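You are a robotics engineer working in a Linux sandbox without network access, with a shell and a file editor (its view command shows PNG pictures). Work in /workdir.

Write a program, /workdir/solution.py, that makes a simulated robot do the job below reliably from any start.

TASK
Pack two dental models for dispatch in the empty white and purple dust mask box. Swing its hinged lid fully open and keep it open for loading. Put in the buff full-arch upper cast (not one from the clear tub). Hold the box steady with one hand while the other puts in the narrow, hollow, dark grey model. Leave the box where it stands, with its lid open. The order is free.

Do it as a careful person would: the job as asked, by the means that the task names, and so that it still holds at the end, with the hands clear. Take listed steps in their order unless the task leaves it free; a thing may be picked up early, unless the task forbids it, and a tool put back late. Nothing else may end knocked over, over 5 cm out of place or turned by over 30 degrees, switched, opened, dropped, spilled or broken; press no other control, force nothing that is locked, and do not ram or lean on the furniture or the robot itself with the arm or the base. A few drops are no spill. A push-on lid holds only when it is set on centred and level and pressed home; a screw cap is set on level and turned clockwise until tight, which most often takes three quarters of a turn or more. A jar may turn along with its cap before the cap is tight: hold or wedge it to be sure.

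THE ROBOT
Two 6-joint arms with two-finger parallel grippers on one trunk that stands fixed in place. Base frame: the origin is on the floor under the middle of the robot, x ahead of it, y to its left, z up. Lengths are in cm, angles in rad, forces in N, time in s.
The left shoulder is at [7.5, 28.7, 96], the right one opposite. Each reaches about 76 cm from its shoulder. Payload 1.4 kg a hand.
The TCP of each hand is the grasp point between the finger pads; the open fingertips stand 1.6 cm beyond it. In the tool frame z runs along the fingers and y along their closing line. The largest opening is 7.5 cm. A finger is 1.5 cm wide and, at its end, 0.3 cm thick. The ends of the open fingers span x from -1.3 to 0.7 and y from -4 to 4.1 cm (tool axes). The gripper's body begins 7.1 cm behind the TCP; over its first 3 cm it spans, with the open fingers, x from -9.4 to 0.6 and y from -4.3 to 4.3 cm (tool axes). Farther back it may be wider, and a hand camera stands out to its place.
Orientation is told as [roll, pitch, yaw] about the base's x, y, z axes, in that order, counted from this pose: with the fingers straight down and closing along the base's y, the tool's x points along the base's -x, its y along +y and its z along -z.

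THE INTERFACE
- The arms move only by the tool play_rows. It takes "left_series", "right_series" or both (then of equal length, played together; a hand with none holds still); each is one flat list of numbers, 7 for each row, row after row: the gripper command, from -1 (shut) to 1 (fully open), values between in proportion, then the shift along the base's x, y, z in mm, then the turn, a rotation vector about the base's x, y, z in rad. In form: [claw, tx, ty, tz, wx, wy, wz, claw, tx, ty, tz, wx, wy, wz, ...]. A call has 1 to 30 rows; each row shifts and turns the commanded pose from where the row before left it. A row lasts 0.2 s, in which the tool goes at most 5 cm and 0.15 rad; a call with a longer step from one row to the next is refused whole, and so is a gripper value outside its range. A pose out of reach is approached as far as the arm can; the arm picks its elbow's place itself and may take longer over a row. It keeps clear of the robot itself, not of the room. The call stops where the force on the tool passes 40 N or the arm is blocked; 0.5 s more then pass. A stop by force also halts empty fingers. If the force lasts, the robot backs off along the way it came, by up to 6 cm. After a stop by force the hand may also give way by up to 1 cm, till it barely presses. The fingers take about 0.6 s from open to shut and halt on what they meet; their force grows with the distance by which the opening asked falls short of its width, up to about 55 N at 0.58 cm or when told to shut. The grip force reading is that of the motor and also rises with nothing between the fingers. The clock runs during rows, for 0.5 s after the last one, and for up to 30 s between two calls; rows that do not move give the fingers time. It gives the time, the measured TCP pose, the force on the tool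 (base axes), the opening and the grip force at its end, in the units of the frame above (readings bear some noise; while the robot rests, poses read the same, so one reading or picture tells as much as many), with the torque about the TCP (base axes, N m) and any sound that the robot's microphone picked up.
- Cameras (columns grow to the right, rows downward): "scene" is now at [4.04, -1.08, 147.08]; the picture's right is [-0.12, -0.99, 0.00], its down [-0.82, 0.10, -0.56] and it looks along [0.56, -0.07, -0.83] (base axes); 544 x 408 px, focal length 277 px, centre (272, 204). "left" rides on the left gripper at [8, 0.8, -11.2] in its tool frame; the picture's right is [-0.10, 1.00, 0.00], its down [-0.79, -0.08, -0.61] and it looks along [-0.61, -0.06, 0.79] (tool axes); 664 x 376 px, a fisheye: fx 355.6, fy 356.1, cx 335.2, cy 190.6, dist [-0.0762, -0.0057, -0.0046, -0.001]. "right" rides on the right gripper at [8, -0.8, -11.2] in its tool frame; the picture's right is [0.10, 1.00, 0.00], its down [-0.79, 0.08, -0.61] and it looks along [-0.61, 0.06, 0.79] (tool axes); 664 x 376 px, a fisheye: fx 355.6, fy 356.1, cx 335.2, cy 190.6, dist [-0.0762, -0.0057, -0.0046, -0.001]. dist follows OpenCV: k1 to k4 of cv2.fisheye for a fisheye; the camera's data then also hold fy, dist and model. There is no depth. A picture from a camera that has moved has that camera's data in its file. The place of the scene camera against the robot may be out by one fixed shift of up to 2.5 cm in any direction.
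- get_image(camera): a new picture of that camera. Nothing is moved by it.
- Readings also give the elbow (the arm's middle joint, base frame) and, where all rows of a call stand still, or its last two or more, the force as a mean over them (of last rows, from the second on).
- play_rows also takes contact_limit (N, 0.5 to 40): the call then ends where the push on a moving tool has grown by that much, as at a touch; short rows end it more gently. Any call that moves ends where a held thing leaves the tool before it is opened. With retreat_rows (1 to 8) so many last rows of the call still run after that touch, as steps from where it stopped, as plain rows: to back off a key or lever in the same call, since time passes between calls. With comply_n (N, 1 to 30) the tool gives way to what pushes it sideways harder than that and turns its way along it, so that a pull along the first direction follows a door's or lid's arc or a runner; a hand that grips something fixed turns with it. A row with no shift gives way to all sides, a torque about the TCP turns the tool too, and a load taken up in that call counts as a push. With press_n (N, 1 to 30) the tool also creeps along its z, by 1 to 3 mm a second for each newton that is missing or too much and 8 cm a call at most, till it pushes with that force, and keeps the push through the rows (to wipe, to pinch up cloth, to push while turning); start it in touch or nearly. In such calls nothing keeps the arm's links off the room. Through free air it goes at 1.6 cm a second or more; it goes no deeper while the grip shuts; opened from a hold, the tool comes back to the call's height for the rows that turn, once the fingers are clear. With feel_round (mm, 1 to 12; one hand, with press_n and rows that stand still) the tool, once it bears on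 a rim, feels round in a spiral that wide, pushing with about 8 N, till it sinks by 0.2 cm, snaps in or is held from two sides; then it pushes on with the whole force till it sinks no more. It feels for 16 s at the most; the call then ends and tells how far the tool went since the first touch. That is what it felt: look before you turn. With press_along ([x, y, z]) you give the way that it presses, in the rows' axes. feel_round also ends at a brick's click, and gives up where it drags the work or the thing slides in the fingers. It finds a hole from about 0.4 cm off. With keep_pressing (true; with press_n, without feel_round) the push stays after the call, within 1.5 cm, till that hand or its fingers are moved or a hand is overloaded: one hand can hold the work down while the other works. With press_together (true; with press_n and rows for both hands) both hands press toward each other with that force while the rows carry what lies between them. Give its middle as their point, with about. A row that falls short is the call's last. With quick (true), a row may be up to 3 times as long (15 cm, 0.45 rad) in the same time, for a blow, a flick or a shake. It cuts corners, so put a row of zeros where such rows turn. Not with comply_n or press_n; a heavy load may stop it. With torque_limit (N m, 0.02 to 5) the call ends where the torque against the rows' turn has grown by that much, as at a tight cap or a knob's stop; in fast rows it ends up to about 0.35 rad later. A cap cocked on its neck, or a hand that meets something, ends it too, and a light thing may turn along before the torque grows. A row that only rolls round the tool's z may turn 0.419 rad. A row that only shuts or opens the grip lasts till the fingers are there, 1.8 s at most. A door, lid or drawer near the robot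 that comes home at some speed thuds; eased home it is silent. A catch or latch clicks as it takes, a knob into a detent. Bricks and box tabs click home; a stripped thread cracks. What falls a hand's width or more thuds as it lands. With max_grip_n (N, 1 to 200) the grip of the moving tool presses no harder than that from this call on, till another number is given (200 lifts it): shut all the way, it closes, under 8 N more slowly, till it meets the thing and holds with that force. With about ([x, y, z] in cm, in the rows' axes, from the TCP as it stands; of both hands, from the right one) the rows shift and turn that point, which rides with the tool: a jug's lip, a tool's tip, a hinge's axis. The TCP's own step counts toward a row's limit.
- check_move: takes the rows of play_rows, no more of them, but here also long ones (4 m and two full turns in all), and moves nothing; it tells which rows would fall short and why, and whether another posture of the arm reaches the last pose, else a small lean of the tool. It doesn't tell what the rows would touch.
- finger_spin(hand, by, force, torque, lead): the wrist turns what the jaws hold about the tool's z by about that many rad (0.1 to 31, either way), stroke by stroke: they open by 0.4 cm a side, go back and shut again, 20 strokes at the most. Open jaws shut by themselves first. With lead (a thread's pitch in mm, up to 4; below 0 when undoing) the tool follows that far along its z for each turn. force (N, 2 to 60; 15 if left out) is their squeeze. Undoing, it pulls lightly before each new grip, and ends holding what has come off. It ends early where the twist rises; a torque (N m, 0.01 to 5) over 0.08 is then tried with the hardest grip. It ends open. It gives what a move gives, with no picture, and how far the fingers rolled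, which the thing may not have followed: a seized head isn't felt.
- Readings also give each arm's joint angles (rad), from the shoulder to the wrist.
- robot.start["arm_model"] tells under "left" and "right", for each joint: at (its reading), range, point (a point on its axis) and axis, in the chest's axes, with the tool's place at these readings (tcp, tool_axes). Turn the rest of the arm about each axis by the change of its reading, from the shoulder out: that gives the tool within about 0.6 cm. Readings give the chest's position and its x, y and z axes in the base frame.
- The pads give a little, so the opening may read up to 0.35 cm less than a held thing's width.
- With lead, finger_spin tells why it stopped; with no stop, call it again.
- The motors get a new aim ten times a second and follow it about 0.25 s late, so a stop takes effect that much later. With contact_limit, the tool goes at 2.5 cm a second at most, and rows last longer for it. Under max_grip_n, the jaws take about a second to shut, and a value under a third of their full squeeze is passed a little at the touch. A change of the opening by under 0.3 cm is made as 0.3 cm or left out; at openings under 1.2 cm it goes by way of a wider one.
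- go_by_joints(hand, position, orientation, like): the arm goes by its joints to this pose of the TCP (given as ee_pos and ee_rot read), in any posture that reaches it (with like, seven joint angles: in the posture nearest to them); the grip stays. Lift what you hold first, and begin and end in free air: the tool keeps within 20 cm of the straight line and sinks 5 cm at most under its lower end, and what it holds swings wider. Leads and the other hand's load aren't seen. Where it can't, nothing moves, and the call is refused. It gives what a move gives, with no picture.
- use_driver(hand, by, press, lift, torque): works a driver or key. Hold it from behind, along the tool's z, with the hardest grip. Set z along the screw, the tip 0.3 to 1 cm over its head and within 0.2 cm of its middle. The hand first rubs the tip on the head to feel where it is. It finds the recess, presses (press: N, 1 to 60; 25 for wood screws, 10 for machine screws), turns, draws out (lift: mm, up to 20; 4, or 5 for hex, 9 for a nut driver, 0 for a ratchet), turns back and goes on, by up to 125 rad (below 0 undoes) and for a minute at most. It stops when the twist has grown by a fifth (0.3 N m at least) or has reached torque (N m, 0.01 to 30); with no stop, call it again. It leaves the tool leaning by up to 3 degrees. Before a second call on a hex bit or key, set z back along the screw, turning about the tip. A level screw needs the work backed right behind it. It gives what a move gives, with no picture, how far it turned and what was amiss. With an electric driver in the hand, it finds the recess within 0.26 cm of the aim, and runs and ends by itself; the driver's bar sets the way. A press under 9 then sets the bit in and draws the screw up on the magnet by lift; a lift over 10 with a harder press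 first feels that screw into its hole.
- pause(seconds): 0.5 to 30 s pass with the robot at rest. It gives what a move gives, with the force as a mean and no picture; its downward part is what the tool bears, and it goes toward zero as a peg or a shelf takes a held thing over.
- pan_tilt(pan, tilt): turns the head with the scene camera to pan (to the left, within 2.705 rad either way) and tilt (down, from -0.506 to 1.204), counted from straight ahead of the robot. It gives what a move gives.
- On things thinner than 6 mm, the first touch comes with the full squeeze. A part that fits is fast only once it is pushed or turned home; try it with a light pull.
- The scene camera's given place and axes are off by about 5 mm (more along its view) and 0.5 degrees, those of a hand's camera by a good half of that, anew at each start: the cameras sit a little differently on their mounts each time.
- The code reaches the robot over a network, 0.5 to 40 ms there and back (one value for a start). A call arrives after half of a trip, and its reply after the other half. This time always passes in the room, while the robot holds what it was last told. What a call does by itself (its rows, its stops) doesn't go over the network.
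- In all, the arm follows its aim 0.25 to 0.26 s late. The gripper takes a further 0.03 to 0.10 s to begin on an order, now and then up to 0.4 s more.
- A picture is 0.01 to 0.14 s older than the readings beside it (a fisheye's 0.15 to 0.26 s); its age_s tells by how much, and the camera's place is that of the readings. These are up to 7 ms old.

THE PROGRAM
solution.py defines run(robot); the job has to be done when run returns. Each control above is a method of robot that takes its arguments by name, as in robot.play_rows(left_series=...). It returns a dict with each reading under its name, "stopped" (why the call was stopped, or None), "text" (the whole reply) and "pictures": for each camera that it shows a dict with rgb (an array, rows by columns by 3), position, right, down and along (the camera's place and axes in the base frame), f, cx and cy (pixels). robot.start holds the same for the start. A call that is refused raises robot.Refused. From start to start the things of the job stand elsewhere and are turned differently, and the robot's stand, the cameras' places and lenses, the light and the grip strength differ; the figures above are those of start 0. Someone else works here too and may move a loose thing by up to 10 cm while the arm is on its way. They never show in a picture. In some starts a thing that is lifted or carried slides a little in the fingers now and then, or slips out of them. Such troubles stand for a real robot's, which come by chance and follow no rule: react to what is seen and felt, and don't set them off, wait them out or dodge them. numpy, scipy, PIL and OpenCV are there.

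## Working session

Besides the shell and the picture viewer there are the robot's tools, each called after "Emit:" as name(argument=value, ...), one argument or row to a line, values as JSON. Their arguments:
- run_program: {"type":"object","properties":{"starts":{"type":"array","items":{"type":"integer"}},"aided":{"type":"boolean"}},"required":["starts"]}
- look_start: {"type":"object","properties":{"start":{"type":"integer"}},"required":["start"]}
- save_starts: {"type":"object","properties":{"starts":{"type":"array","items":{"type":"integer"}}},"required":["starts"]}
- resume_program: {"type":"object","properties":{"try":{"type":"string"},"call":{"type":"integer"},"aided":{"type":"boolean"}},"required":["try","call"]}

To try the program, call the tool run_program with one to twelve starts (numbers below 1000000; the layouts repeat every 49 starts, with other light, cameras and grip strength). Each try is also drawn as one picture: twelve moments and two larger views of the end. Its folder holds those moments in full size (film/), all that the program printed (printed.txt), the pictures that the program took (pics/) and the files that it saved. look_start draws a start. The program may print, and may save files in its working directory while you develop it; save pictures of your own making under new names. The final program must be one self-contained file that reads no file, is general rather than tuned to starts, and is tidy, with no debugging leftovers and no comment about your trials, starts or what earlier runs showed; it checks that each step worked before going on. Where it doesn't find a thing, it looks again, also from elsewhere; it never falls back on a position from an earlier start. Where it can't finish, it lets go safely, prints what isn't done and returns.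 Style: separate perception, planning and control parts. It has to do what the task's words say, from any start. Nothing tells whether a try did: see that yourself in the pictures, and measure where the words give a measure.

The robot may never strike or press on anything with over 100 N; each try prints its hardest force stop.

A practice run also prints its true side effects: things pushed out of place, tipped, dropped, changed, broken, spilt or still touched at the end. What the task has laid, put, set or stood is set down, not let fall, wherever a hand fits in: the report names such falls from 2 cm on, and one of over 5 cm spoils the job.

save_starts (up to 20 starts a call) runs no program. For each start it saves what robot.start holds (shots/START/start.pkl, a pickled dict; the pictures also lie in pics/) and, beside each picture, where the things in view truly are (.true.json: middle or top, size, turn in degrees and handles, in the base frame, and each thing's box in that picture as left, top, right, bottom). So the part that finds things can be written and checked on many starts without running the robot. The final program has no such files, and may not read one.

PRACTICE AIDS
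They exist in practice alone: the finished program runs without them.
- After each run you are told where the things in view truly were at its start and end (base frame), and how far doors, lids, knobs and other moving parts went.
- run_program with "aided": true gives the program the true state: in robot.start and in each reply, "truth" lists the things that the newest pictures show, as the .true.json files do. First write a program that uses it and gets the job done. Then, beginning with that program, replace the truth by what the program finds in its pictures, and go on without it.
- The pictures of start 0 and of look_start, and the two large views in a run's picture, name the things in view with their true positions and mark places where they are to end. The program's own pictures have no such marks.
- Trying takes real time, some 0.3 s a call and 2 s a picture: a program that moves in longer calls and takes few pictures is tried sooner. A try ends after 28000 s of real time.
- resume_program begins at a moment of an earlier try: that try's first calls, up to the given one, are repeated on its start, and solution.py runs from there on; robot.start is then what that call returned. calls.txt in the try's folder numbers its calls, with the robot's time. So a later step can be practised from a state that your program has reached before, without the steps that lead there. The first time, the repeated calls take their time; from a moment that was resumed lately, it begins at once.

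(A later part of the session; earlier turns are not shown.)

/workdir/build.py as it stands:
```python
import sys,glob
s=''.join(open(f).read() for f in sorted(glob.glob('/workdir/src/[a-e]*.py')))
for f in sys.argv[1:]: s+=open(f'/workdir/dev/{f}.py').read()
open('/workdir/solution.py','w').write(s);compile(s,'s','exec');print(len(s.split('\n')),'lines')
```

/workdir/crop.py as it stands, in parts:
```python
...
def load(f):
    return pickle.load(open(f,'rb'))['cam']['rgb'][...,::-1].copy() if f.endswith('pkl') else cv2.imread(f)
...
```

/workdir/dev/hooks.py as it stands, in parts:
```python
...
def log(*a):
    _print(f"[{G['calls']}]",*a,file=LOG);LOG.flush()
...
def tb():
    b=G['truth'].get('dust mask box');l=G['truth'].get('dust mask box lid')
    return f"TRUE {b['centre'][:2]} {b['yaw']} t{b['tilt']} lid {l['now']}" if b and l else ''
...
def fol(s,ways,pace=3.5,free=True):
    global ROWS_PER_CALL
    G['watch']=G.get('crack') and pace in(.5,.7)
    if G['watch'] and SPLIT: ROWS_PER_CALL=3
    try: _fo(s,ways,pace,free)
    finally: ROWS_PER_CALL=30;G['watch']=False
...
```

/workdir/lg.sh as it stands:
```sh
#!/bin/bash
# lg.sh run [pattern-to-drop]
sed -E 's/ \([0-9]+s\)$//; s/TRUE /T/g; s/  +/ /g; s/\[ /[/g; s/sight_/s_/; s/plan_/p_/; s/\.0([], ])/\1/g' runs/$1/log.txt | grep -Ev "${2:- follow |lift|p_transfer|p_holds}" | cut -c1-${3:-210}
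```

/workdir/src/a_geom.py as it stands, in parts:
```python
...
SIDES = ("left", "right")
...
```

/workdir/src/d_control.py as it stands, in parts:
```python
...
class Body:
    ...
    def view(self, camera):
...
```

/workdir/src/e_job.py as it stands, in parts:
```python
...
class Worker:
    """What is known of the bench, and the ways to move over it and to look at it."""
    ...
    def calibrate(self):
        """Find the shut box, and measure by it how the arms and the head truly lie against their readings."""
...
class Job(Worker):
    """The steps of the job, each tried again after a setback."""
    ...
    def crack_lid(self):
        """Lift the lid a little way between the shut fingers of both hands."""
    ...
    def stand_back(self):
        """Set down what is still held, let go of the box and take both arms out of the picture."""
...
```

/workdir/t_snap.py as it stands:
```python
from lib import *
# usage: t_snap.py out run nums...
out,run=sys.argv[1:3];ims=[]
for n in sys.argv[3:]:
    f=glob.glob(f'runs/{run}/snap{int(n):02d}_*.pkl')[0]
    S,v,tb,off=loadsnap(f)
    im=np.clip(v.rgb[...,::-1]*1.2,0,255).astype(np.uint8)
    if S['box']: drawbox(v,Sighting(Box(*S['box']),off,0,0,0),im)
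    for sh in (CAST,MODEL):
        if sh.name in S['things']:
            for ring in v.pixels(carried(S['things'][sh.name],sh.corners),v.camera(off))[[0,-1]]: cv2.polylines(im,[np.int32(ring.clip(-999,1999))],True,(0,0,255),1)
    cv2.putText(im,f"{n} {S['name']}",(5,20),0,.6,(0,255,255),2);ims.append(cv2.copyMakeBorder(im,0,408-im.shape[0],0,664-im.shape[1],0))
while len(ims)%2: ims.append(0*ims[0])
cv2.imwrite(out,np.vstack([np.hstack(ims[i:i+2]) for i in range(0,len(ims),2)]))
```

View /workdir/v/b.png

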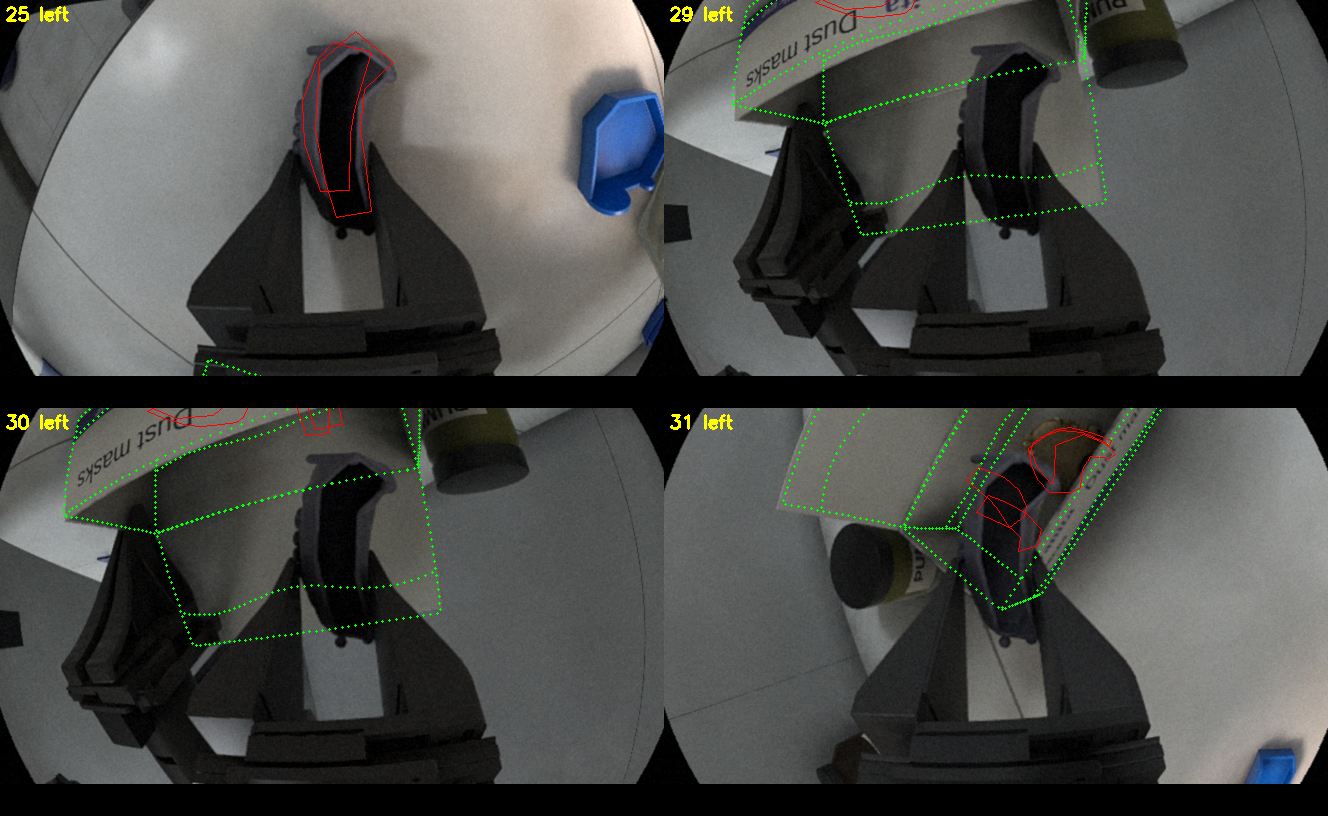

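```bash
cd /workdir && ./lg.sh 025_start63 " follow |p_holds|shots|p_transfer|descend|lift" 150 | head -64
```

```text
[10] calibrate box 65.8 0.8 -51 lid 0 T[65.9, 0.5] -50 t0 lid -0 L[-0.1 -0.1 0. 0.9 1.2 0.4] R[0.1 1.7 -1.6 1.4 0.6 -2. ] H[0.25 -1.29 -0.59] <353 1.0
[10] p_crack 0.00 ang 41 [-9.2 -2.3] b16 [9.2 -2.6] b18
[13] s_box #5 l box 65.8 0.8 -51 lid 1 T[65.9, 0.5] -50 t0 lid -0 [-0.3 -0.1 0.3 0.4 0.9 0.9] d[0.06 0.06 -0.09] <296 0.93 l1>
[16] s_box #6 r box 65.8 0.8 -51 lid 1 T[65.9, 0.5] -50 t0 lid -0 [0.5 1.8 -2.3 1.6 1.1 -1.4] d[0.08 0.44 0.22] <198 0.98 l1>
[26] bear_on -1.5 l [-0.19 0.58 0.08] r [0.63 -0.75 0.32]
[32] survey #7 box 66.2 0.6 -51 lid 9 T[66.5, 0.4] -51 t0 lid 6.6 <318 0.98 l9> <318 0.97 l8> b[52.2 -28.3 75.3] -38 up1 d[48.4 22.8 75.3] 139 up1 | T
[32] p_crack 0.00 ang 40 [-9.2 -2.3] b16 [9.2 -2.5] b18
[34] s_box #8 l box 66.2 0.6 -51 lid 9 T[66.5, 0.4] -51 t0 lid 6.6 [0.1 -0.3 0.5 0.7 1.1 1.2] d[-0.28 -0.18 -0.01] <163 0.91 l9>
[37] s_box #9 r box 66.2 0.6 -51 lid 6 T[66.5, 0.4] -51 t0 lid 6.6 [0.5 1.7 -2.2 1.7 1.2 -1.5] d[0.01 0.12 0.12] <192 0.99 l6>
[47] bear_on -1.5 l [-0.3 0.66 -0.25] r [0.42 -0.91 -0.24]
[53] survey #10 box 66.7 0.6 -51 lid 13 T[66.9, 0.4] -51 t0 lid 12.9 <319 0.98 l13> <317 0.97 l12> b[52.2 -28.3 75.3] -38 up1 d[48.4 23. 75.3] 140 up1
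[53] p_crack 0.00 ang 42 [-9.2 -2.4] b17 [9.2 -2.4] b18
[56] s_box #11 l box 66.7 0.6 -51 lid 13 T[66.9, 0.4] -51 t0 lid 12.9 [0. -0.1 0.4 0.7 1. 1. ] d[-0.15 -0.04 -0.15] <80 0.91 l13>
[59] s_box #12 r box 66.7 0.6 -51 lid 13 T[66.9, 0.4] -51 t0 lid 12.9 [0.5 2. -2.7 2. 1.1 -1.6] d[0.06 0.03 0.04] <200 0.96 l13>
[70] bear_on -1.8 l [-0.44 0.98 -0.49] r [0.67 -1.14 0.25]
[74] p_path r cost 1.5
[77] survey #13 box 66.9 0.7 -53 lid 9 T[67.3, 0.5] -53 t0 lid 5.9 <314 0.96 l8> <313 0.95 l9> b[52.2 -28.3 75.3] -39 up1 d[48.3 22.8 75.3] 137 up1 | 
[77] p_crack 0.00 ang 42 [-9.2 -2. ] b17 [9.2 -2.8] b18
[79] s_box #14 l box 66.9 0.7 -53 lid 6 T[67.3, 0.5] -53 t0 lid 5.9 [-0.1 -0.3 0.7 0.6 0.9 1.2] d[-0.16 0.13 -0.17] <219 0.89 l6>
[83] s_box #16 r box 67.1 0.7 -53 lid 6 T[67.3, 0.5] -53 t0 lid 5.9 [0.5 2. -2.5 2. 1.1 -1.6] d[0.03 0.02 -0.02] <136 0.83 l6> <20 0.90 l6>
[94] bear_on -1.8 l [-0.43 1.12 -0.5 ] r [0.69 -1.5 -0.13]
[96] p_path r cost 1.5
[100] survey #17 box 68.2 0.5 -53 lid 17 T[68.4, 0.2] -54 t0 lid 16.8 <322 0.98 l17> <321 0.98 l16> b[52.3 -28.4 75.3] -42 up1 d[48.3 22.7 75.3] 138 u
[100] p_crack 0.00 ang 41 [-9.2 -2.1] b18 [9.2 -2.9] b17
[103] s_box #18 l box 68.2 0.5 -53 lid 16 T[68.4, 0.2] -54 t0 lid 16.8 [-0.2 -0.1 0.4 0.7 1. 1.3] d[-0.02 0.16 -0.16] <140 0.76 l16>
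[107] s_box #20 r box 68.3 0.4 -53 lid 17 T[68.4, 0.2] -54 t0 lid 16.8 [0.5 2. -2.5 2. 1.1 -1.6] d[0.03 0.02 -0.02] <169 0.93 l17> <30 0.93 l17>
[118] bear_on -1.8 l [-0.44 1.07 -0.38] r [0.78 -1.42 0.04]
[125] survey #21 box 69.1 0.5 -56 lid 17 T[69.2, 0.2] -56 t0 lid 18.4 <295 0.93 l17> <294 0.92 l18> b[52.1 -28.4 75.3] -36 up1 d[48.2 22.6 75.3] 138 u
[125] p_crack 0.00 ang 40 [-9.2 -2.7] b16 [9.2 -2.7] b17
[127] s_box #22 l box 69.1 0.5 -56 lid 17 T[69.2, 0.2] -56 t0 lid 18.4 [-0.1 -0.2 0.5 0.6 1.3 1.2] d[-0. 0.11 -0.04] <163 0.93 l17>
[131] s_box #24 r box 69.1 0.4 -56 lid 18 T[69.2, 0.2] -56 t0 lid 18.4 [0.5 2. -2.5 2. 1.1 -1.6] d[0.03 0.02 -0.02] <166 0.83 l18> <33 0.83 l19>
[142] bear_on -1.8 l [-0.22 1.31 -0.49] r [0.83 -1.62 0.16]
[144] p_path r cost 1.5
[148] survey #25 box 69.7 0.5 -59 lid 11 T[69.9, 0.2] -59 t0 lid 9.7 <324 0.99 l9> <323 0.98 l10> b[52.2 -28.3 75.3] -38 up1 d[48.2 22.6 75.3] 138 up1
[148] p_crack 0.00 ang 40 [-9.2 -2.3] b17 [9.2 -2.5] b18
[150] s_box #26 l box 69.7 0.5 -59 lid 11 T[69.9, 0.2] -59 t0 lid 9.7 [-0. -0.3 0.7 0.6 1.2 1.4] d[-0.08 0.03 -0.03] <174 0.94 l11>
[153] s_box #27 r box 69.7 0.5 -59 lid 11 T[69.9, 0.2] -59 t0 lid 9.7 [0.5 2.1 -2.8 2.1 1. -1.9] d[0.01 0.1 0.02] <189 0.95 l11>
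[164] bear_on -1.8 l [-0.17 0.95 -0.32] r [0.46 -1.07 -0.03]
[170] survey #28 box 72 0.5 -66 lid 15 T[72.2, 0.2] -67 t0 lid 15.8 <220 0.73 l18> <210 0.75 l13> b[52. -28.3 75.3] -38 up1 d[48.2 22.6 75.3] 138 up1 
[170] p_crack 0.00 ang 41 [-9.2 -2.4] b18 [9.2 -2.7] b17
[173] s_box #29 l box 72 0.5 -66 lid 15 T[72.2, 0.2] -67 t0 lid 15.8 [0.2 -0.4 0.7 0.7 1.4 1.9] d[-0.19 -0.25 -0.04] <179 0.95 l15>
[176] s_box #30 r box 72 0.5 -66 lid 16 T[72.2, 0.2] -67 t0 lid 15.8 [0.6 2.3 -3.2 2.3 0.9 -2.2] d[0.03 0.2 0. ] <195 0.95 l16>
[187] bear_on -1.8 l [-0.03 0.91 -0.22] r [0.32 -1.05 -0.07]
[194] survey #31 box 72.8 0.5 -69 lid 22 T[73, 0.1] -70 t0 lid 21.7 <307 0.91 l22> <307 0.90 l21> b[52.1 -28.3 75.3] -42 up1 d[48.3 22.7 75.3] 135 up1
[194] p_stroke l 0.01 ->117
[196] s_box #32 l box 72.8 0.5 -69 lid 22 T[73, 0.1] -70 t0 lid 21.7 [-0.2 -0.1 0.5 0.7 1.1 1.5] d[0.1 0.2 -0.16] <185 0.88 l22>
[204] survey #33 box 73 0.6 -70 lid 110 T[73.1, 0.2] -70 t0 lid 110 <239 0.81 l111> <216 0.73 l91> b[52.2 -28.3 75.3] -38 up1 d[48.5 23. 75.3] 140 up1
[204] p_roles dark model l 4.1 pinch 1.4
[204] p_roles buff cast r 4.7 
[207] s_thing #34 r True [52.1 -28.1 75.3] -41 up1 T[52.3, -28.6, 75.4] -40 t0
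[209] s_closely #35 r True [52.6 -28.4 75.1] -39 up1 T[52.3, -28.6, 75.4] -40 t0
[217] set_gap r gap 5.42 F 34.4
[221] s_box #38 r box 73 0.6 -70 lid 110 T[73.1, 0.2] -70 t0 lid 110 [0.3 2.6 -3.8 3.2 1.3 -2.4] d[0.09 -0.32 -0.22] <121 0.78 l108>
[231] s_in_box #39 r False T[76.1, -5, 75.8] 17 t0 T[73.1, 0.1] -69 t0 lid 110 <123 0.79 l107>
[233] s_in_box #40 r True [75.8 -4.5 75.3] 18 up1 T[76.1, -5, 75.8] 17 t0 T[73.1, 0.1] -69 t0 lid 110 <130 0.77 l109>
[236] survey #41 box 73 0.5 -69 lid 110 T[73.1, 0.1] -69 t0 lid 110 <242 0.82 l111> <220 0.74 l103> d[48.3 22.8 75.3] 137 up1 b[75.9 -4.6 75.3] 19 up1
[236] p_roles dark model l 4.1 pinch 1.2
[239] s_thing #42 l True [48.1 22.8 75.3] 139 up1 T[48.7, 22.5, 75.4] 138 t0
[242] s_closely #43 l True [48.6 22.8 75.4] 137 up1 T[48.7, 22.5, 75.4] 138 t0
[250] set_gap l gap 3.08 F 15.6
[255] s_box #46 r box 73 0.5 -69 lid 110 T[73.1, 0.1] -69 t0 lid 110 [0.3 2.8 -4.4 3.4 1.1 -2.4] d[0.11 -0.16 0.09] <254 0.92 l108>
[261] set_gap r gap 0.28 F 9.0
[263] steady T[73.1, -0.1] -69 t0 lid 110.0
[266] s_box #49 l box 73 0.5 -68 lid 110 T[73.1, -0.1] -69 t0 lid 110 [-0. -0.2 0.5 0.6 1.1 1.2] d[-0.03 -0. -0.14] <117 0.72 l109>
```

```bash
cd /workdir && ./lg.sh 025_start61 " follow |lift|shots" 200 | sed -n '22,62p'
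```

```text
[42] p_roles dark model r 11.9 press 6.6
[42] p_transfer r buff cast 3.00 fall 3.1 at [-2.6 0.2 4.5] -156 up0.9
[42] p_transfer l buff cast 7.34 fall 3.8 at [-3.7 -1.1 5.2] -174 up0.9
[42] p_roles buff cast r 3 
[45] s_thing #10 r True [45. -15.2 75.3] -65 up1 T[44.8, -15.9, 75.4] -65 t0
[45] p_transfer r buff cast 2.96 fall 2.9 at [-2.7 0.1 4.3] -156 up0.9
[47] s_closely #11 r True [45.2 -15.4 75.2] -64 up1 T[44.8, -15.9, 75.4] -65 t0
[52] descend r [-0. 0.2 0.1] [-0. 0.1 0.1] [0.1 -0. 0.1] [-0. 0. -0.1] [-0. -0.1 -0. ]
[55] set_gap r gap 5.64 F 36.8
[59] s_box #14 r box 62.9 -3.6 35 lid 110 T[63.1, -4] 34 t0 lid 110 [0. 1.2 -2.4 2.5 0.2 -2.6] d[0.09 -0.1 0.04] <94 0.78 l110>
[65] descend r [-0.2 0. -0. ] [-0.2 0. -0.1] [0.2 0. 0. ] [0.2 -0.1 0.3] [0.2 0.1 0.3] [-0.1 -0.1 -0.4]
[68] s_in_box #15 r True [60.6 -5. 75.4] -121 up0.9 T[59.8, -5.1, 75.8] -119 t0 T[63.1, -4.2] 35 t0 lid 109.9 <106 0.78 l109>
[70] s_in_box #16 r True [60.6 -5. 75.4] -121 up0.9 T[59.8, -5.1, 75.8] -119 t0 T[63.1, -4.2] 35 t0 lid 109.9 <122 0.64 l109>
[72] survey #17 box 62.9 -3.9 36 lid 108 T[63.1, -4.2] 35 t0 lid 109.9 <215 0.66 l108> <200 0.62 l102> d[42.2 10. 75.3] -121 up1 b[60.6 -5.4 75.4] -120 up0.9 | T[59.8, -5.1, 75.8] -119 t0 T[42.4, 9.5,
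[72] p_stroke r 0.00 ->117
[75] s_box #18 r box 62.9 -3.9 36 lid 110 T[63.1, -4.2] 35 t0 lid 109.9 [0.3 1.2 -2.4 2.1 0.4 -2.1] d[0.21 -0.02 0.09] <180 0.71 l110>
[82] survey #19 box 62.9 -3.9 35 lid 110 T[63.1, -4.2] 35 t0 lid 110 <220 0.69 l109> <208 0.60 l89> d[41.8 10.1 75.3] -119 up1 b[60.6 -5.4 75.4] -121 up0.9 | T[59.8, -5.1, 75.8] -119 t0 T[42.4, 9.5, 7
[82] p_transfer l dark model 4.58 fall 3.8 at [-4. 0.7 5.2] -155 up0.8
[82] p_holds pinch 0 [1. -5.] pinch 0.2 [-9. 2.] press 5 [-8. -3.]
[82] p_transfer l dark model 20.81 fall 3.4 at [4.4 -0.1 4.9] -147 up0.3
[82] p_transfer l dark model 20.51 fall 2.1 at [4. 0.5 3.5] -43 up0.1
[82] p_transfer l dark model 10.84 fall 4.2 at [0.8 0.6 5.6] -175 up0.7
[82] p_transfer l dark model 10.99 fall 4.3 at [0.7 0.5 5.7] -175 up0.7
[82] p_transfer r dark model 1.87 fall 2.4 at [2.7 -0.9 3.8] 134 up0.5
[82] p_holds pinch 2 [-9. -0.] press 5.5 [-8. 1.] press 5 [-7. -6.]
[82] p_transfer r dark model 19.00 fall 5 at [1.3 -2.7 6.4] 139 up-0.4
[82] p_transfer r dark model 10.22 fall 3.2 at [2.8 -0.8 4.6] 147 up-0.1
[82] p_transfer r dark model 48.13 fall 5.9 at [5.6 -3. 7.4] 130 up-0.4
[82] p_transfer r dark model 5.17 fall 3.4 at [2.1 -0.1 4.8] -41 up0.7
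[82] p_roles dark model r 12.6 press 7.4
[85] s_thing #20 r True [42.4 10.8 75.3] -121 up1 T[42.4, 9.5, 75.4] -120 t0
[85] p_transfer r dark model 5.04 fall 3.3 at [2.2 -0. 4.7] -41 up0.7
[88] s_closely #21 r True [41.5 10.4 75.5] -121 up1 T[42.4, 9.5, 75.4] -120 t0
[93] descend r [-0.3 -0.2 -0.5] [0. 0.1 0.2] [0.1 0. 0.3] [0.1 -0. 0.1] [0.2 0.3 0.4]
[96] set_gap r gap 2.88 F 15.9
[97] p_path l cost 36.5
[97] PRINT Setback: no clear way for the left arm T[63.1, -4.2] 35 t0 lid 110.0
[101] survey #24 box 62.9 -3.9 35 lid 110 T[63.1, -4.2] 35 t0 lid 110 <224 0.71 l109> <203 0.62 l101> d[41.9 9.9 75.3] -118 up1 b[60.6 -5.4 75.4] -121 up0.9 | T[59.8, -5.1, 75.8] -119 t0 T[42.4, 9.5, 
[101] p_transfer l dark model 4.63 fall 3.8 at [-3.9 0.7 5.2] -156 up0.8
[101] p_holds pinch 0 [1. -5.] pinch 0.2 [-9. 2.] press 5.1 [-5. -4.]
[101] p_transfer l dark model 18.60 fall 3.8 at [4.7 1. 5.2] -163 up0.3
```

```bash
cd /workdir && ./lg.sh 025_start63 "xxxx" 170 | sed -n '5,20p;'; echo; grep -h " lift " runs/025_start63/log.txt | sed -E 's/ +/ /g' | cut -c1-120; echo; for r in runs/025_* runs/024_* runs/019_*; do echo -n "$r: "; grep -E "plan_crack|bear_on|survey" $r/log.txt | awk '/plan_crack/{c=1; $1="";$2="";printf "%s", $0; next} c==1&&/bear_on/{printf " step %s", $3; next} c==1&&/survey/{match($0,/t[0-9]+ lid [-0-9.]+/); printf " => %s;\n        ", substr($0,RSTART,RLENGTH); c=0}' | sed -E 's/ \([0-9]+s\)//; s/ +/ /g'; echo; done | grep -v '^ *$'
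```

```text
[20] follow l [-0.01 -0.04 0. ] r [0.18 0.02 0.17]
[21] follow l [-0.01 -0.13 -0.03] r [0.08 0.06 0.06]
[22] follow l [-0.01 0.01 -0.1 ] r [-0. 0.04 -0.01]
[23] follow l [-0. -0.02 -0.02] r [0.09 0.06 0.12]
[24] follow l [-0.14 0.15 -0.02] r [0.3 -0.19 0.27]
[25] follow l [-0.18 0.37 -0. ] r [0.43 -0.45 0.31]
[26] follow l [-0.19 0.58 0.08] r [0.63 -0.75 0.32]
[26] bear_on -1.5 l [-0.19 0.58 0.08] r [0.63 -0.75 0.32]
[27] lift T[66.5, 0.4] -51 t0 lid 6.6 77.4 [58.73, 6.85, 84.4] [70.38, -7.71, 84.84]
[27] follow l [0.13 -0.05 -0.1 ] r [0.22 -0.04 0.24]
[28] lift T[66.5, 0.4] -51 t0 lid 6.6 77.4 [56.58, 9.64, 84.64] [72.64, -10.33, 85.1]
[32] survey #7 box 66.2 0.6 -51 lid 9 T[66.5, 0.4] -51 t0 lid 6.6 <318 0.98 l9> <318 0.97 l8> b[52.2 -28.3 75.3] -38 up1 d[48.4 22.8 75.3] 139 up1 | T[52.3, -28.6, 75.4] 
[32] p_crack 0.00 ang 40 [-9.2 -2.3] b16 [9.2 -2.5] b18
[34] s_box #8 l box 66.2 0.6 -51 lid 9 T[66.5, 0.4] -51 t0 lid 6.6 [0.1 -0.3 0.5 0.7 1.1 1.2] d[-0.28 -0.18 -0.01] <163 0.91 l9>
[37] s_box #9 r box 66.2 0.6 -51 lid 6 T[66.5, 0.4] -51 t0 lid 6.6 [0.5 1.7 -2.2 1.7 1.2 -1.5] d[0.01 0.12 0.12] <192 0.99 l6>
[41] follow l [-0.01 -0.02 -0.05] r [0.01 0.1 -0.03]

[27] lift TRUE [66.5, 0.4] -51.0 t0 lid 6.6 77.4 [58.73, 6.85, 84.4] [70.38, -7.71, 84.84]
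[28] lift TRUE [66.5, 0.4] -51.0 t0 lid 6.6 77.4 [56.58, 9.64, 84.64] [72.64, -10.33, 85.1]
[48] lift TRUE [66.9, 0.4] -51.0 t0 lid 12.9 77.4 [59.87, 7.87, 84.38] [70.72, -8.0, 84.72]
[49] lift TRUE [66.9, 0.4] -51.0 t0 lid 12.9 77.4 [57.6, 10.57, 84.18] [72.96, -10.56, 85.14]
[71] lift TRUE [67.3, 0.5] -53.0 t0 lid 5.9 77.4 [61.49, 8.36, 84.7] [70.97, -7.72, 85.14]
[72] lift TRUE [67.3, 0.5] -53.0 t0 lid 5.9 77.4 [59.2, 11.3, 84.78] [73.42, -10.41, 85.52]
[95] lift TRUE [68.4, 0.2] -54.0 t0 lid 16.8 77.4 [61.06, 7.27, 84.08] [71.75, -6.39, 86.44]
[96] lift TRUE [68.4, 0.2] -54.0 t0 lid 16.8 77.4 [58.97, 10.34, 84.55] [73.94, -9.36, 86.73]
[119] lift TRUE [69.2, 0.2] -56.0 t0 lid 18.4 77.4 [63.58, 8.07, 84.99] [72.75, -6.88, 86.28]
[120] lift TRUE [69.2, 0.2] -56.0 t0 lid 18.4 77.4 [61.53, 11.27, 85.03] [74.99, -9.76, 86.78]
[143] lift TRUE [69.9, 0.2] -59.0 t0 lid 9.7 77.4 [63.88, 8.15, 84.24] [73.32, -6.9, 86.17]
[144] lift TRUE [69.9, 0.2] -59.0 t0 lid 9.7 77.4 [61.75, 11.14, 84.55] [75.5, -9.97, 86.58]
[165] lift TRUE [72.2, 0.2] -67.0 t0 lid 16.4 77.4 [64.6, 8.23, 84.51] [72.72, -8.43, 85.23]
[166] lift TRUE [72.2, 0.2] -67.0 t0 lid 15.8 77.4 [62.92, 11.24, 84.93] [74.58, -11.33, 85.37]
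[188] lift TRUE [72.9, 0.1] -69.0 t2 lid 20.7 77.7 [67.61, 8.95, 84.51] [73.92, -9.12, 85.41]
[189] lift TRUE [73.0, 0.1] -70.0 t0 lid 21.7 77.4 [66.3, 12.19, 84.81] [75.3, -12.14, 85.66]

runs/025_start61:  0.00 ang 41 [-7.6 4.6] b11 [-7.5 -4.6] b17 step -1.5 => t0 lid 43.6;
runs/025_start62:  0.00 ang 43 [ 3.4 -4.6] b16 [4.7 4.6] b13 step -1.2 => t0 lid 36.2;
runs/025_start63:  0.00 ang 41 [-9.2 -2.3] b16 [ 9.2 -2.6] b18 step -1.5 => t0 lid 6.6;
 0.00 ang 40 [-9.2 -2.3] b16 [ 9.2 -2.5] b18 step -1.5 => t0 lid 12.9;
 0.00 ang 42 [-9.2 -2.4] b17 [ 9.2 -2.4] b18 step -1.8 => t0 lid 5.9;
 0.00 ang 42 [-9.2 -2. ] b17 [ 9.2 -2.8] b18 step -1.8 => t0 lid 16.8;
 0.00 ang 41 [-9.2 -2.1] b18 [ 9.2 -2.9] b17 step -1.8 => t0 lid 18.4;
 0.00 ang 40 [-9.2 -2.7] b16 [ 9.2 -2.7] b17 step -1.8 => t0 lid 9.7;
 0.00 ang 40 [-9.2 -2.3] b17 [ 9.2 -2.5] b18 step -1.8 => t0 lid 15.8;
 0.00 ang 41 [-9.2 -2.4] b18 [ 9.2 -2.7] b17 step -1.8 => t0 lid 21.7;
runs/025_start64:  0.00 ang 43 [ 6.5 -4.6] b17 [6.5 4.6] b12 step -0.9 => t0 lid 45.5;
runs/025_start65:  0.00 ang 41 [-4.2 4.6] b14 [-4.7 -4.6] b16 step -1.2 => t0 lid 35.8;
runs/025_start67:  0.00 ang 42 [-9.2 -2.4] b17 [ 9.2 -2.2] b16 step -1.2 => t0 lid 21.8;
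runs/025_start69:  0.00 ang 40 [-9.2 -2.1] b18 [ 9.2 -2.1] b18 step -1.5 => t0 lid 13.4;
 0.00 ang 40 [-9.2 -2.1] b16 [ 9.2 -2.6] b17 step -1.5 => t0 lid 26.8;
runs/025_start70:  0.00 ang 46 [ 5.3 -4.6] b16 [4.1 4.6] b14 step -0.9 => t0 lid 44.6;
runs/025_start72:  0.00 ang 41 [ 3.2 -4.6] b16 [3.9 4.6] b12 step -1.2 => t0 lid 41.3;
runs/025_start74:  0.00 ang 40 [-1.7 4.6] b16 [-1.6 -4.6] b16 step -1.2 => t0 lid 38.5;
runs/025_start75:  0.00 ang 41 [ 6.6 -4.6] b16 [5.1 4.6] b12 step -1.2 => t0 lid 40.2;
runs/025_start76:  0.00 ang 42 [ 3.5 -4.6] b17 [4.8 4.6] b12 step -1.5 => t0 lid 33.1;
runs/024_start17:  0.00 ang 40 [-5.7 4.6] b12 [-5.9 -4.6] b16 step -1.5 => t0 lid 43.4;
runs/024_start50:  0.00 ang 41 [-9.2 -2.1] b16 [ 9.2 -2.2] b18 step -1.5 => t0 lid 19.3;
 0.00 ang 41 [-9.2 -2.2] b18 [ 9.2 -1.9] b16 step -1.8 => t0 lid 31.5;
runs/024_start52:  0.12 ang 42 [ 4.8 -4.6] b16 [3.7 4.6] b12 step -1.5 => t0 lid 43.1;
runs/024_start53:  0.00 ang 41 [-9.2 -2.8] b16 [ 9.2 -2.4] b17 step -1.2 => t0 lid 11.1;
 0.00 ang 41 [-9.2 -2.3] b17 [ 9.2 -2.1] b17 step -1.2 => t0 lid 17.3;
 0.00 ang 42 [ 4.7 -4.6] b16 [6.1 4.6] b12 step -1.2 => t0 lid 40.8;
runs/024_start54:  0.00 ang 41 [-5.2 4.6] b13 [-5.8 -4.6] b16 step -1.2 => t0 lid 40.3;
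runs/024_start55:  0.00 ang 43 [ 9.2 -1.9] b17 [-9.2 -2.2] b18 step -1.5 => t0 lid 5.8;
 0.00 ang 43 [ 9.2 -2.5] b16 [-9.2 -1.9] b17 step -1.8 => t0 lid 24.1;
runs/024_start56:  0.00 ang 41 [ 6.5 -4.6] b18 [6.6 4.6] b14 step -1.2 => t0 lid 37.7;
runs/024_start58:  0.00 ang 42 [-4.3 4.6] b14 [-3.6 -4.6] b16 step -1.2 => t0 lid 35.5;
runs/024_start59:  0.00 ang 42 [ 9.2 -2.3] b17 [-9.2 -2. ] b16 step -1.5 => t0 lid 21.8;
 0.00 ang 43 [ 9.2 -2.2] b16 [-9.2 -2.6] b18 step -1.5 => t0 lid 20.5;
runs/024_start60:  0.01 ang 40 [ 9.2 -1.9] b16 [-9.2 -2.9] b18 step -1.2 => t0 lid 2.8;
 0.00 ang 40 [ 9.2 -1.9] b16 [-9.2 -2.2] b18 step -1.5 => t0 lid 27.5;
runs/019_start10:  0.00 ang 42 [ 9.2 -2.1] b17 [-9.2 -2.1] b16 step -1.5 => t0 lid 9.8;
 0.00 ang 43 [ 9.2 -2.3] b18 [-9.2 -1.9] b17 step -1.5 => t0 lid 10.8;
 0.00 ang 41 [ 9.2 -2.1] b16 [-9.2 -2.2] b18 step -1.8 => t0 lid 23.6;
runs/019_start11:  0.02 ang 39 [ 9.2 -2.4] b15 [-9.2 -2.9] b17 step -1.5 => t0 lid 4.6;
 0.01 ang 39 [ 9.2 -2.3] b15 [-9.2 -2.4] b17 step -1.8 => t0 lid 21.8;
runs/019_start17:  0.00 ang 43 [-3.7 4.6] b13 [-3.9 -4.6] b16 step -1.5 => t0 lid 43.9;
runs/019_start19:  0.02 ang 40 [ 9.2 -2.4] b16 [-9.2 -1.8] b19 step -1.2 => t0 lid 6.8;
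 0.00 ang 41 [ 9.2 -2.1] b16 [-9.2 -2. ] b18 step -1.5 => t0 lid 15.1;
 0.00 ang 41 [ 9.2 -2.1] b18 [-9.2 -2. ] b17 step -1.8 => t0 lid 31.3;
runs/019_start2:  0.18 ang 31 [-7.3 4.6] b25 [-4.7 -4.6] b14 step -0.9 => t0 lid 27.4;
runs/019_start24:  0.14 ang 38 [ 9.2 -1.6] b19 [-9.2 -2. ] b18 step -1.2 => t0 lid 8.1;
 0.06 ang 43 [-7.3 4.6] b15 [-7.6 -4.6] b22 step -1.5 => t0 lid 48.6;
```

```bash
cd /workdir && sed -n 1,32p dev/hooks.py | cut -c1-220; grep -n "CARD\b\|RIM\b\|LID_DEPTH\|HALF_LENGTH" src/a_geom.py | head -20; grep -n "^FINGER" -A6 src/a_geom.py; grep -n "def lid_pose" -A8 src/a_geom.py
```

```text
# ---- dev hooks
import pickle,time,traceback
np.set_printoptions(precision=2,suppress=True,linewidth=200)
LOG=open('log.txt','w');G={'n':0,'truth':{},'calls':0,'job':None}
def log(*a):
    _print(f"[{G['calls']}]",*a,file=LOG);LOG.flush()
def _truth(o):
    for t in o.get('truth') or []: G['truth'][t['name']]=t
class _Robot:
    def __init__(s,r): s.r=r;s.start=r.start;s.Refused=r.Refused;_truth(r.start)
    def __getattr__(s,n):
        def f(**k):
            o=getattr(s.r,n)(**k);G['calls']+=1;_truth(o)
            ex=[l for l in o.get('text','').split('\n') if l and not l.startswith(('time','left','right','chest','head','truth'))]
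            ex+=[l for l in o.get('text','').split('\n') if 'short' in l and l not in ex]
            if n=='play_rows' and (ex or o['stopped']): log('  NOTE',str(ex)[:300],o['stopped'])
            if G.get('watch') and n=='play_rows': log('   lift',tb(),G['truth']['dust mask box']['centre'][2],o['left_ee_pos'],o['right_ee_pos'])
            if n=='get_image':
                G['n']+=1;c=k['camera'];j=G['job']
                pickle.dump(dict(cam=o['pictures'][c],name=c,read={k:v for k,v in j.body.reading.items() if k not in('pictures','truth')},truth=dict(G['truth']),
                  box=None if j.box is None else (j.box.x,j.box.y,j.box.yaw,j.box.lid),head=(j.head_offset.shift,j.head_offset.turn),bias={h:(b.overall,b.local,b.covariance) for h,b in j.body.biases.items()},mounts=j.bod
            return o
        return f
def tb():
    b=G['truth'].get('dust mask box');l=G['truth'].get('dust mask box lid')
    return f"TRUE {b['centre'][:2]} {b['yaw']} t{b['tilt']} lid {l['now']}" if b and l else ''
def fb(b): return f"box {b.x:.1f} {b.y:.1f} {np.degrees(b.yaw):.0f} lid {np.degrees(b.lid):.0f}"
def fo(j,h): return f"{np.degrees(j.body.biases[h].local).round(1)}"
def wrap(owner,name,after):
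    old=getattr(owner,name) if owner else globals()[name]
    def new(*a,**k):
45:HALF_LENGTH, HALF_WIDTH, RIM, CARD = 9.25, 4.6, 6.8, 0.13
46:LID_DEPTH = 2 * HALF_WIDTH
351:        return np.array([self.x, self.y, BENCH_Z + RIM / 2])
355:    """The lid in the box's frame. Its own y runs from -LID_DEPTH to the hinge, its z out of its top."""
357:    return np.broadcast_to([0.0, HALF_WIDTH, RIM], angle.shape + (3,)), about(0, -angle)
362:    ring = corner_distance(np.abs(x) - (HALF_LENGTH - CARD / 2), np.abs(y) - (HALF_WIDTH - CARD / 2))
363:    return corner_distance(np.abs(ring) - CARD / 2, z - RIM)
368:    return corner_distance(np.abs(x) - HALF_LENGTH, np.abs(y + HALF_WIDTH) - HALF_WIDTH, np.abs(z - CARD / 2) - CARD / 2)
32:FINGERS_DOWN = np.diag([-1.0, 1.0, -1.0])
33-TRUNK_FRONT, TRUNK_HALF_WIDTH, TRUNK_TOP = 15.5, 42.0, 108.0
34-FULL_GAP = 7.5
35-TIP = np.array([-0.4, 0.0, 1.65])
36-LENS = np.array([8.0, 0.0, -11.2])
37-LENS_TILT = 0.657
38-UP = np.array([0.0, 0.0, 1.0])
--
41:FINGER = np.array([[1.65, -1.1, 0.3, 0.35], [0.0, -2.6, 0.4, 0.7], [-2.0, -4.4, 0.55, 1.15],
42-                   [-4.0, -6.7, 0.7, 2.0], [-5.5, -9.6, 0.8, 2.7], [-7.2, -9.8, 0.9, 2.8]])
43-
44-BENCH_Z = 74.0
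45-HALF_LENGTH, HALF_WIDTH, RIM, CARD = 9.25, 4.6, 6.8, 0.13
46-LID_DEPTH = 2 * HALF_WIDTH
47-LID_STOP = np.radians(110)
354:def lid_pose(angle):
355-    """The lid in the box's frame. Its own y runs from -LID_DEPTH to the hinge, its z out of its top."""
356-    angle = np.asarray(angle, float)
357-    return np.broadcast_to([0.0, HALF_WIDTH, RIM], angle.shape + (3,)), about(0, -angle)
358-
359-
360-def walls_distance(x, y, z):
361-    """Distance to the box's walls, in the box's frame."""
362-    ring = corner_distance(np.abs(x) - (HALF_LENGTH - CARD / 2), np.abs(y) - (HALF_WIDTH - CARD / 2))
```

```bash
cd /workdir && cat > dev/x7.py <<'EOF'
SPLIT=True
_bo=Worker.bear_on
def bo(s,m,f):
    r=_bo(s,m,f)
    for h in SIDES: s.body.view(h)
    log('forces',s.body.reading['left_ft_force'],s.body.reading['right_ft_force'],tb())
    return r
Worker.bear_on=bo
def _run(robot):
    j=Job(robot);j.stand_back();j.calibrate();j.crack_lid()
EOF
sed -i "s/if G\['watch'\] and SPLIT: ROWS_PER_CALL=3/if G['watch'] and SPLIT: ROWS_PER_CALL=2/" dev/hooks.py
python build.py hooks x7
```

```text
2343 lines
```

Emit:
run_program(
  starts=[63,60],
  aided=true,
)

```text
start 63: the program ran to its end; ended at 107 s after 36 calls; force stops 0; side effects: none; picture: runs/026_start63/film.png
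truly, at the start (base frame, cm): dust mask box lid middle [65.9, 0.5, 80.9], turned to -0.0 degrees (shut 0.0, open 110.0); buff upper cast middle [52.3, -28.6, 75.4], turned -40.0 degrees; dust mask box middle [65.9, 0.5, 77.4], turned -50.0 degrees; hollow printed model middle [56.1, 16.6, 75.4], turned 138.0 degrees
truly, at the end (base frame, cm): dust mask box lid middle [66.5, 0.6, 82.3], turned to 17.2 degrees (shut 0.0, open 110.0); buff upper cast middle [52.3, -28.6, 75.4], turned -40.0 degrees; dust mask box middle [66.4, 0.5, 77.4], turned -51.0 degrees; hollow printed model middle [56.1, 16.6, 75.4], turned 138.0 degrees; pumice jar lid middle [84.0, -1.0, 81.1], turned -90.0 degrees; pumice jar middle [84.0, -1.0, 77.7], turned -90.0 degrees; small base former middle [59.2, 28.8, 75.6], turned -90.0 degrees; yellow cast scrap middle [69.5, 32.4, 77.8], turned -130.0 degrees; yellow upper cast middle [68.5, 33.3, 75.7], turned 33.0 degrees; white cast scrap middle [64.2, 35.6, 76.7], turned -66.0 degrees; yellow cast scrap middle [67.7, 34.6, 77.4], turned -121.0 degrees; buff cast scrap middle [67.3, 36.7, 76.5], turned -144.0 degrees; blue impression tray middle [70.1, 37.2, 78.2], turned 139.0 degrees; clear tub middle [70.3, 36.6, 77.4], turned -147.0 degrees; separator bottle cap middle [93.5, 15.0, 86.6], turned -90.0 degrees; separator bottle middle [93.5, 15.0, 80.5], turned -90.0 degrees
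truly, parts that move: dust mask box lid turns from 0 (shut) to 110 (open) degrees: -0 at the start, -0 to 17.2 on the way, 17.2 at the end

start 60: the program ran to its end; ended at 105 s after 40 calls; force stops 0; side effects: none; picture: runs/026_start60/film.png
truly, at the start (base frame, cm): dust mask box lid middle [67.0, 8.6, 80.9], turned to -0.0 degrees (shut 0.0, open 110.0); buff upper cast middle [46.1, -14.1, 75.4], turned 113.0 degrees; dust mask box middle [67.0, 8.6, 77.4], turned 81.0 degrees; hollow printed model middle [48.7, 22.6, 75.4], turned 172.0 degrees; small base former middle [54.2, 33.7, 75.6], turned -90.0 degrees
truly, at the end (base frame, cm): dust mask box lid middle [65.8, 8.4, 82.9], turned to 26.5 degrees (shut 0.0, open 110.0); buff upper cast middle [46.1, -14.1, 75.4], turned 113.0 degrees; dust mask box middle [66.3, 8.3, 77.4], turned 80.0 degrees; hollow printed model middle [48.7, 22.6, 75.4], turned 172.0 degrees; pumice jar lid middle [79.0, 4.0, 81.1], turned -90.0 degrees; pumice jar middle [79.0, 4.0, 77.7], turned -90.0 degrees; yellow cast scrap middle [64.5, 37.4, 77.8], turned -130.0 degrees; separator bottle cap middle [88.5, 20.0, 86.6], turned -90.0 degrees; separator bottle middle [88.5, 20.0, 80.5], turned -90.0 degrees; yellow upper cast middle [63.5, 38.3, 75.7], turned 33.0 degrees; yellow cast scrap middle [62.8, 39.5, 77.4], turned -121.0 degrees; small base former middle [54.2, 33.7, 75.6], turned -90.0 degrees; yellow cast scrap middle [70.2, 40.4, 75.4], turned -147.0 degrees; blue impression tray middle [65.1, 42.1, 78.2], turned 139.0 degrees; yellow cast scrap middle [68.3, 41.5, 75.7], turned -144.0 degrees; clear tub middle [65.4, 41.5, 77.4], turned -148.0 degrees
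truly, parts that move: dust mask box lid turns from 0 (shut) to 110 (open) degrees: -0 at the start, -0 to 26.5 on the way, 26.5 at the end; collet ring turns from 0 (shut) to 60 (open) degrees: 0 at the start, 0 to 0 on the way, 0 at the end
```

```bash
cd /workdir && export OMP_NUM_THREADS=1 OPENBLAS_NUM_THREADS=1 && for s in 63 60; do ./lg.sh 026_start$s "calibrate|s_box" 130; done; python t_snap.py v/b.png 026_start63 7 8; python - <<'EOF'
import cv2,pickle,glob,numpy as np
ims=[]
for r in ('026_start63','026_start60'):
    row=[]
    for n in (7,8):
        S=pickle.load(open(glob.glob(f'/workdir/runs/{r}/snap{n:02d}_*.pkl')[0],'rb'))
        im=S['cam']['rgb'][40:260,190:490,::-1]
        row.append(cv2.resize(np.uint8(np.clip(im*1.3,0,255)),None,fx=2,fy=2,interpolation=cv2.INTER_CUBIC))
    ims.append(np.hstack(row))
cv2.imwrite('/workdir/v/b.png',np.vstack(ims))
EOF
```

```text
[10] p_crack 0.00 ang 42 [-9.2 -2.6] b17 [9.2 -2.2] b16
[20] follow l [-0.05 -0.06 -0.05] r [-0.01 -0.01 0.06]
[21] follow l [-0.01 -0.06 -0.05] r [-0.03 0.05 0.04]
[22] follow l [0.01 -0.08 -0. ] r [-0.09 0.09 0.03]
[23] follow l [-0.06 0.22 -0.16] r [0.1 -0.28 0.09]
[24] follow l [-0.04 0.37 0.01] r [0.35 -0.52 0.16]
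[25] follow l [-0.27 0.57 -0.14] r [0.59 -0.84 0.1 ]
[25] bear_on -1.2 l [-0.27 0.57 -0.14] r [0.59 -0.84 0.1 ]
[27] forces [-5.5, 4.1, 1.6] [8.5, -0.5, -3.1] T[66.1, 0.4] -51 t0 lid -0.0
[28] lift T[66.1, 0.3] -51 t3 lid 0.4 77.8 [57.21, 7.28, 80.04] [69.97, -8.47, 82.61]
[29] lift T[66, 0.4] -51 t2 lid 7.1 77.7 [57.27, 7.43, 80.87] [70.12, -8.34, 83.28]
[30] lift T[66.1, 0.4] -51 t1 lid 14.3 77.6 [57.59, 7.7, 81.84] [70.35, -8.21, 84.09]
[31] lift T[66.2, 0.5] -51 t0 lid 15.1 77.4 [58.27, 7.53, 83.11] [70.36, -7.21, 85]
[32] lift T[66.4, 0.5] -51 t0 lid 17.2 77.4 [58.74, 7.78, 83.87] [70.91, -6.83, 86.08]
[33] lift T[66.4, 0.5] -51 t0 lid 17.2 77.4 [59.09, 7.91, 84.37] [71.13, -6.64, 86.46]
[33] follow l [-0.01 0.02 -0.37] r [0.11 -0.07 0.31]
[34] lift T[66.4, 0.5] -51 t0 lid 17.2 77.4 [58.43, 8.81, 84.7] [71.93, -7.39, 86.48]
[35] lift T[66.4, 0.5] -51 t0 lid 17.2 77.4 [57.55, 9.81, 84.73] [72.87, -8.55, 86.59]
[36] lift T[66.4, 0.5] -51 t0 lid 17.2 77.4 [57.06, 10.3, 84.73] [73.17, -8.99, 86.67]
[36] END 106.8
[12] p_crack 0.09 ang 38 [9.2 -1.8] b15 [-9.2 -2.9] b18
[22] follow l [-0.05 -0.06 -0.06] r [-0. -0.02 -0.02]
[23] follow l [-0.13 -0.14 -0.09] r [0.05 0.05 0.02]
[24] follow l [-0.02 0.16 -0.06] r [0.02 0.01 0.02]
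[25] follow l [0.02 0.27 0.02] r [0.04 0.06 0.02]
[26] follow l [0.13 0.47 0.11] r [0.15 -0.36 0.08]
[27] follow l [0.15 0.66 0.1 ] r [0.28 -0.63 0.1 ]
[28] follow l [0.25 0.94 0.22] r [0.31 -0.94 0.11]
[28] bear_on -1.5 l [0.25 0.94 0.22] r [0.31 -0.94 0.11]
[30] forces [1.8, 1.8, -0.5] [-7.9, -5.5, 1.9] T[67.3, 8.2] 81 t1 lid -0.0
[31] lift T[67.1, 8.2] 81 t2 lid 0 77.7 [70.36, 17.69, 80.76] [67.97, -2.51, 80.28]
[32] lift T[67, 8.1] 82 t0 lid 7.4 77.4 [70.05, 17.66, 81.47] [67.98, -2.29, 81.87]
[33] lift T[66.8, 8.2] 82 t0 lid 13.9 77.4 [69.73, 17.68, 82.14] [67.6, -2.2, 82.8]
[34] lift T[66.7, 8.3] 81 t1 lid 20.2 77.6 [69.58, 17.75, 83.18] [67.02, -2.15, 83.59]
[35] lift T[66.5, 8.3] 81 t1 lid 26.2 77.6 [69.06, 17.82, 83.72] [66.58, -2.03, 84.41]
[36] lift T[66.5, 8.3] 81 t1 lid 26.2 77.6 [69.06, 17.82, 83.72] [66.56, -2.04, 84.37]
[36] follow l [0.27 0.75 -0.33] r [0.32 -0.87 -0.28]
[37] lift T[66.3, 8.3] 80 t0 lid 26.5 77.4 [68.97, 18.16, 83.75] [66.2, -2.33, 84.56]
[38] lift T[66.3, 8.3] 80 t0 lid 26.5 77.4 [68.87, 19.4, 83.84] [65.96, -3.39, 84.74]
[39] lift T[66.3, 8.3] 80 t0 lid 26.5 77.4 [68.99, 20.55, 83.89] [65.76, -4.49, 84.74]
[40] lift T[66.3, 8.3] 80 t0 lid 26.5 77.4 [68.99, 20.55, 83.9] [65.75, -4.49, 84.7]
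[40] END 105.0
```

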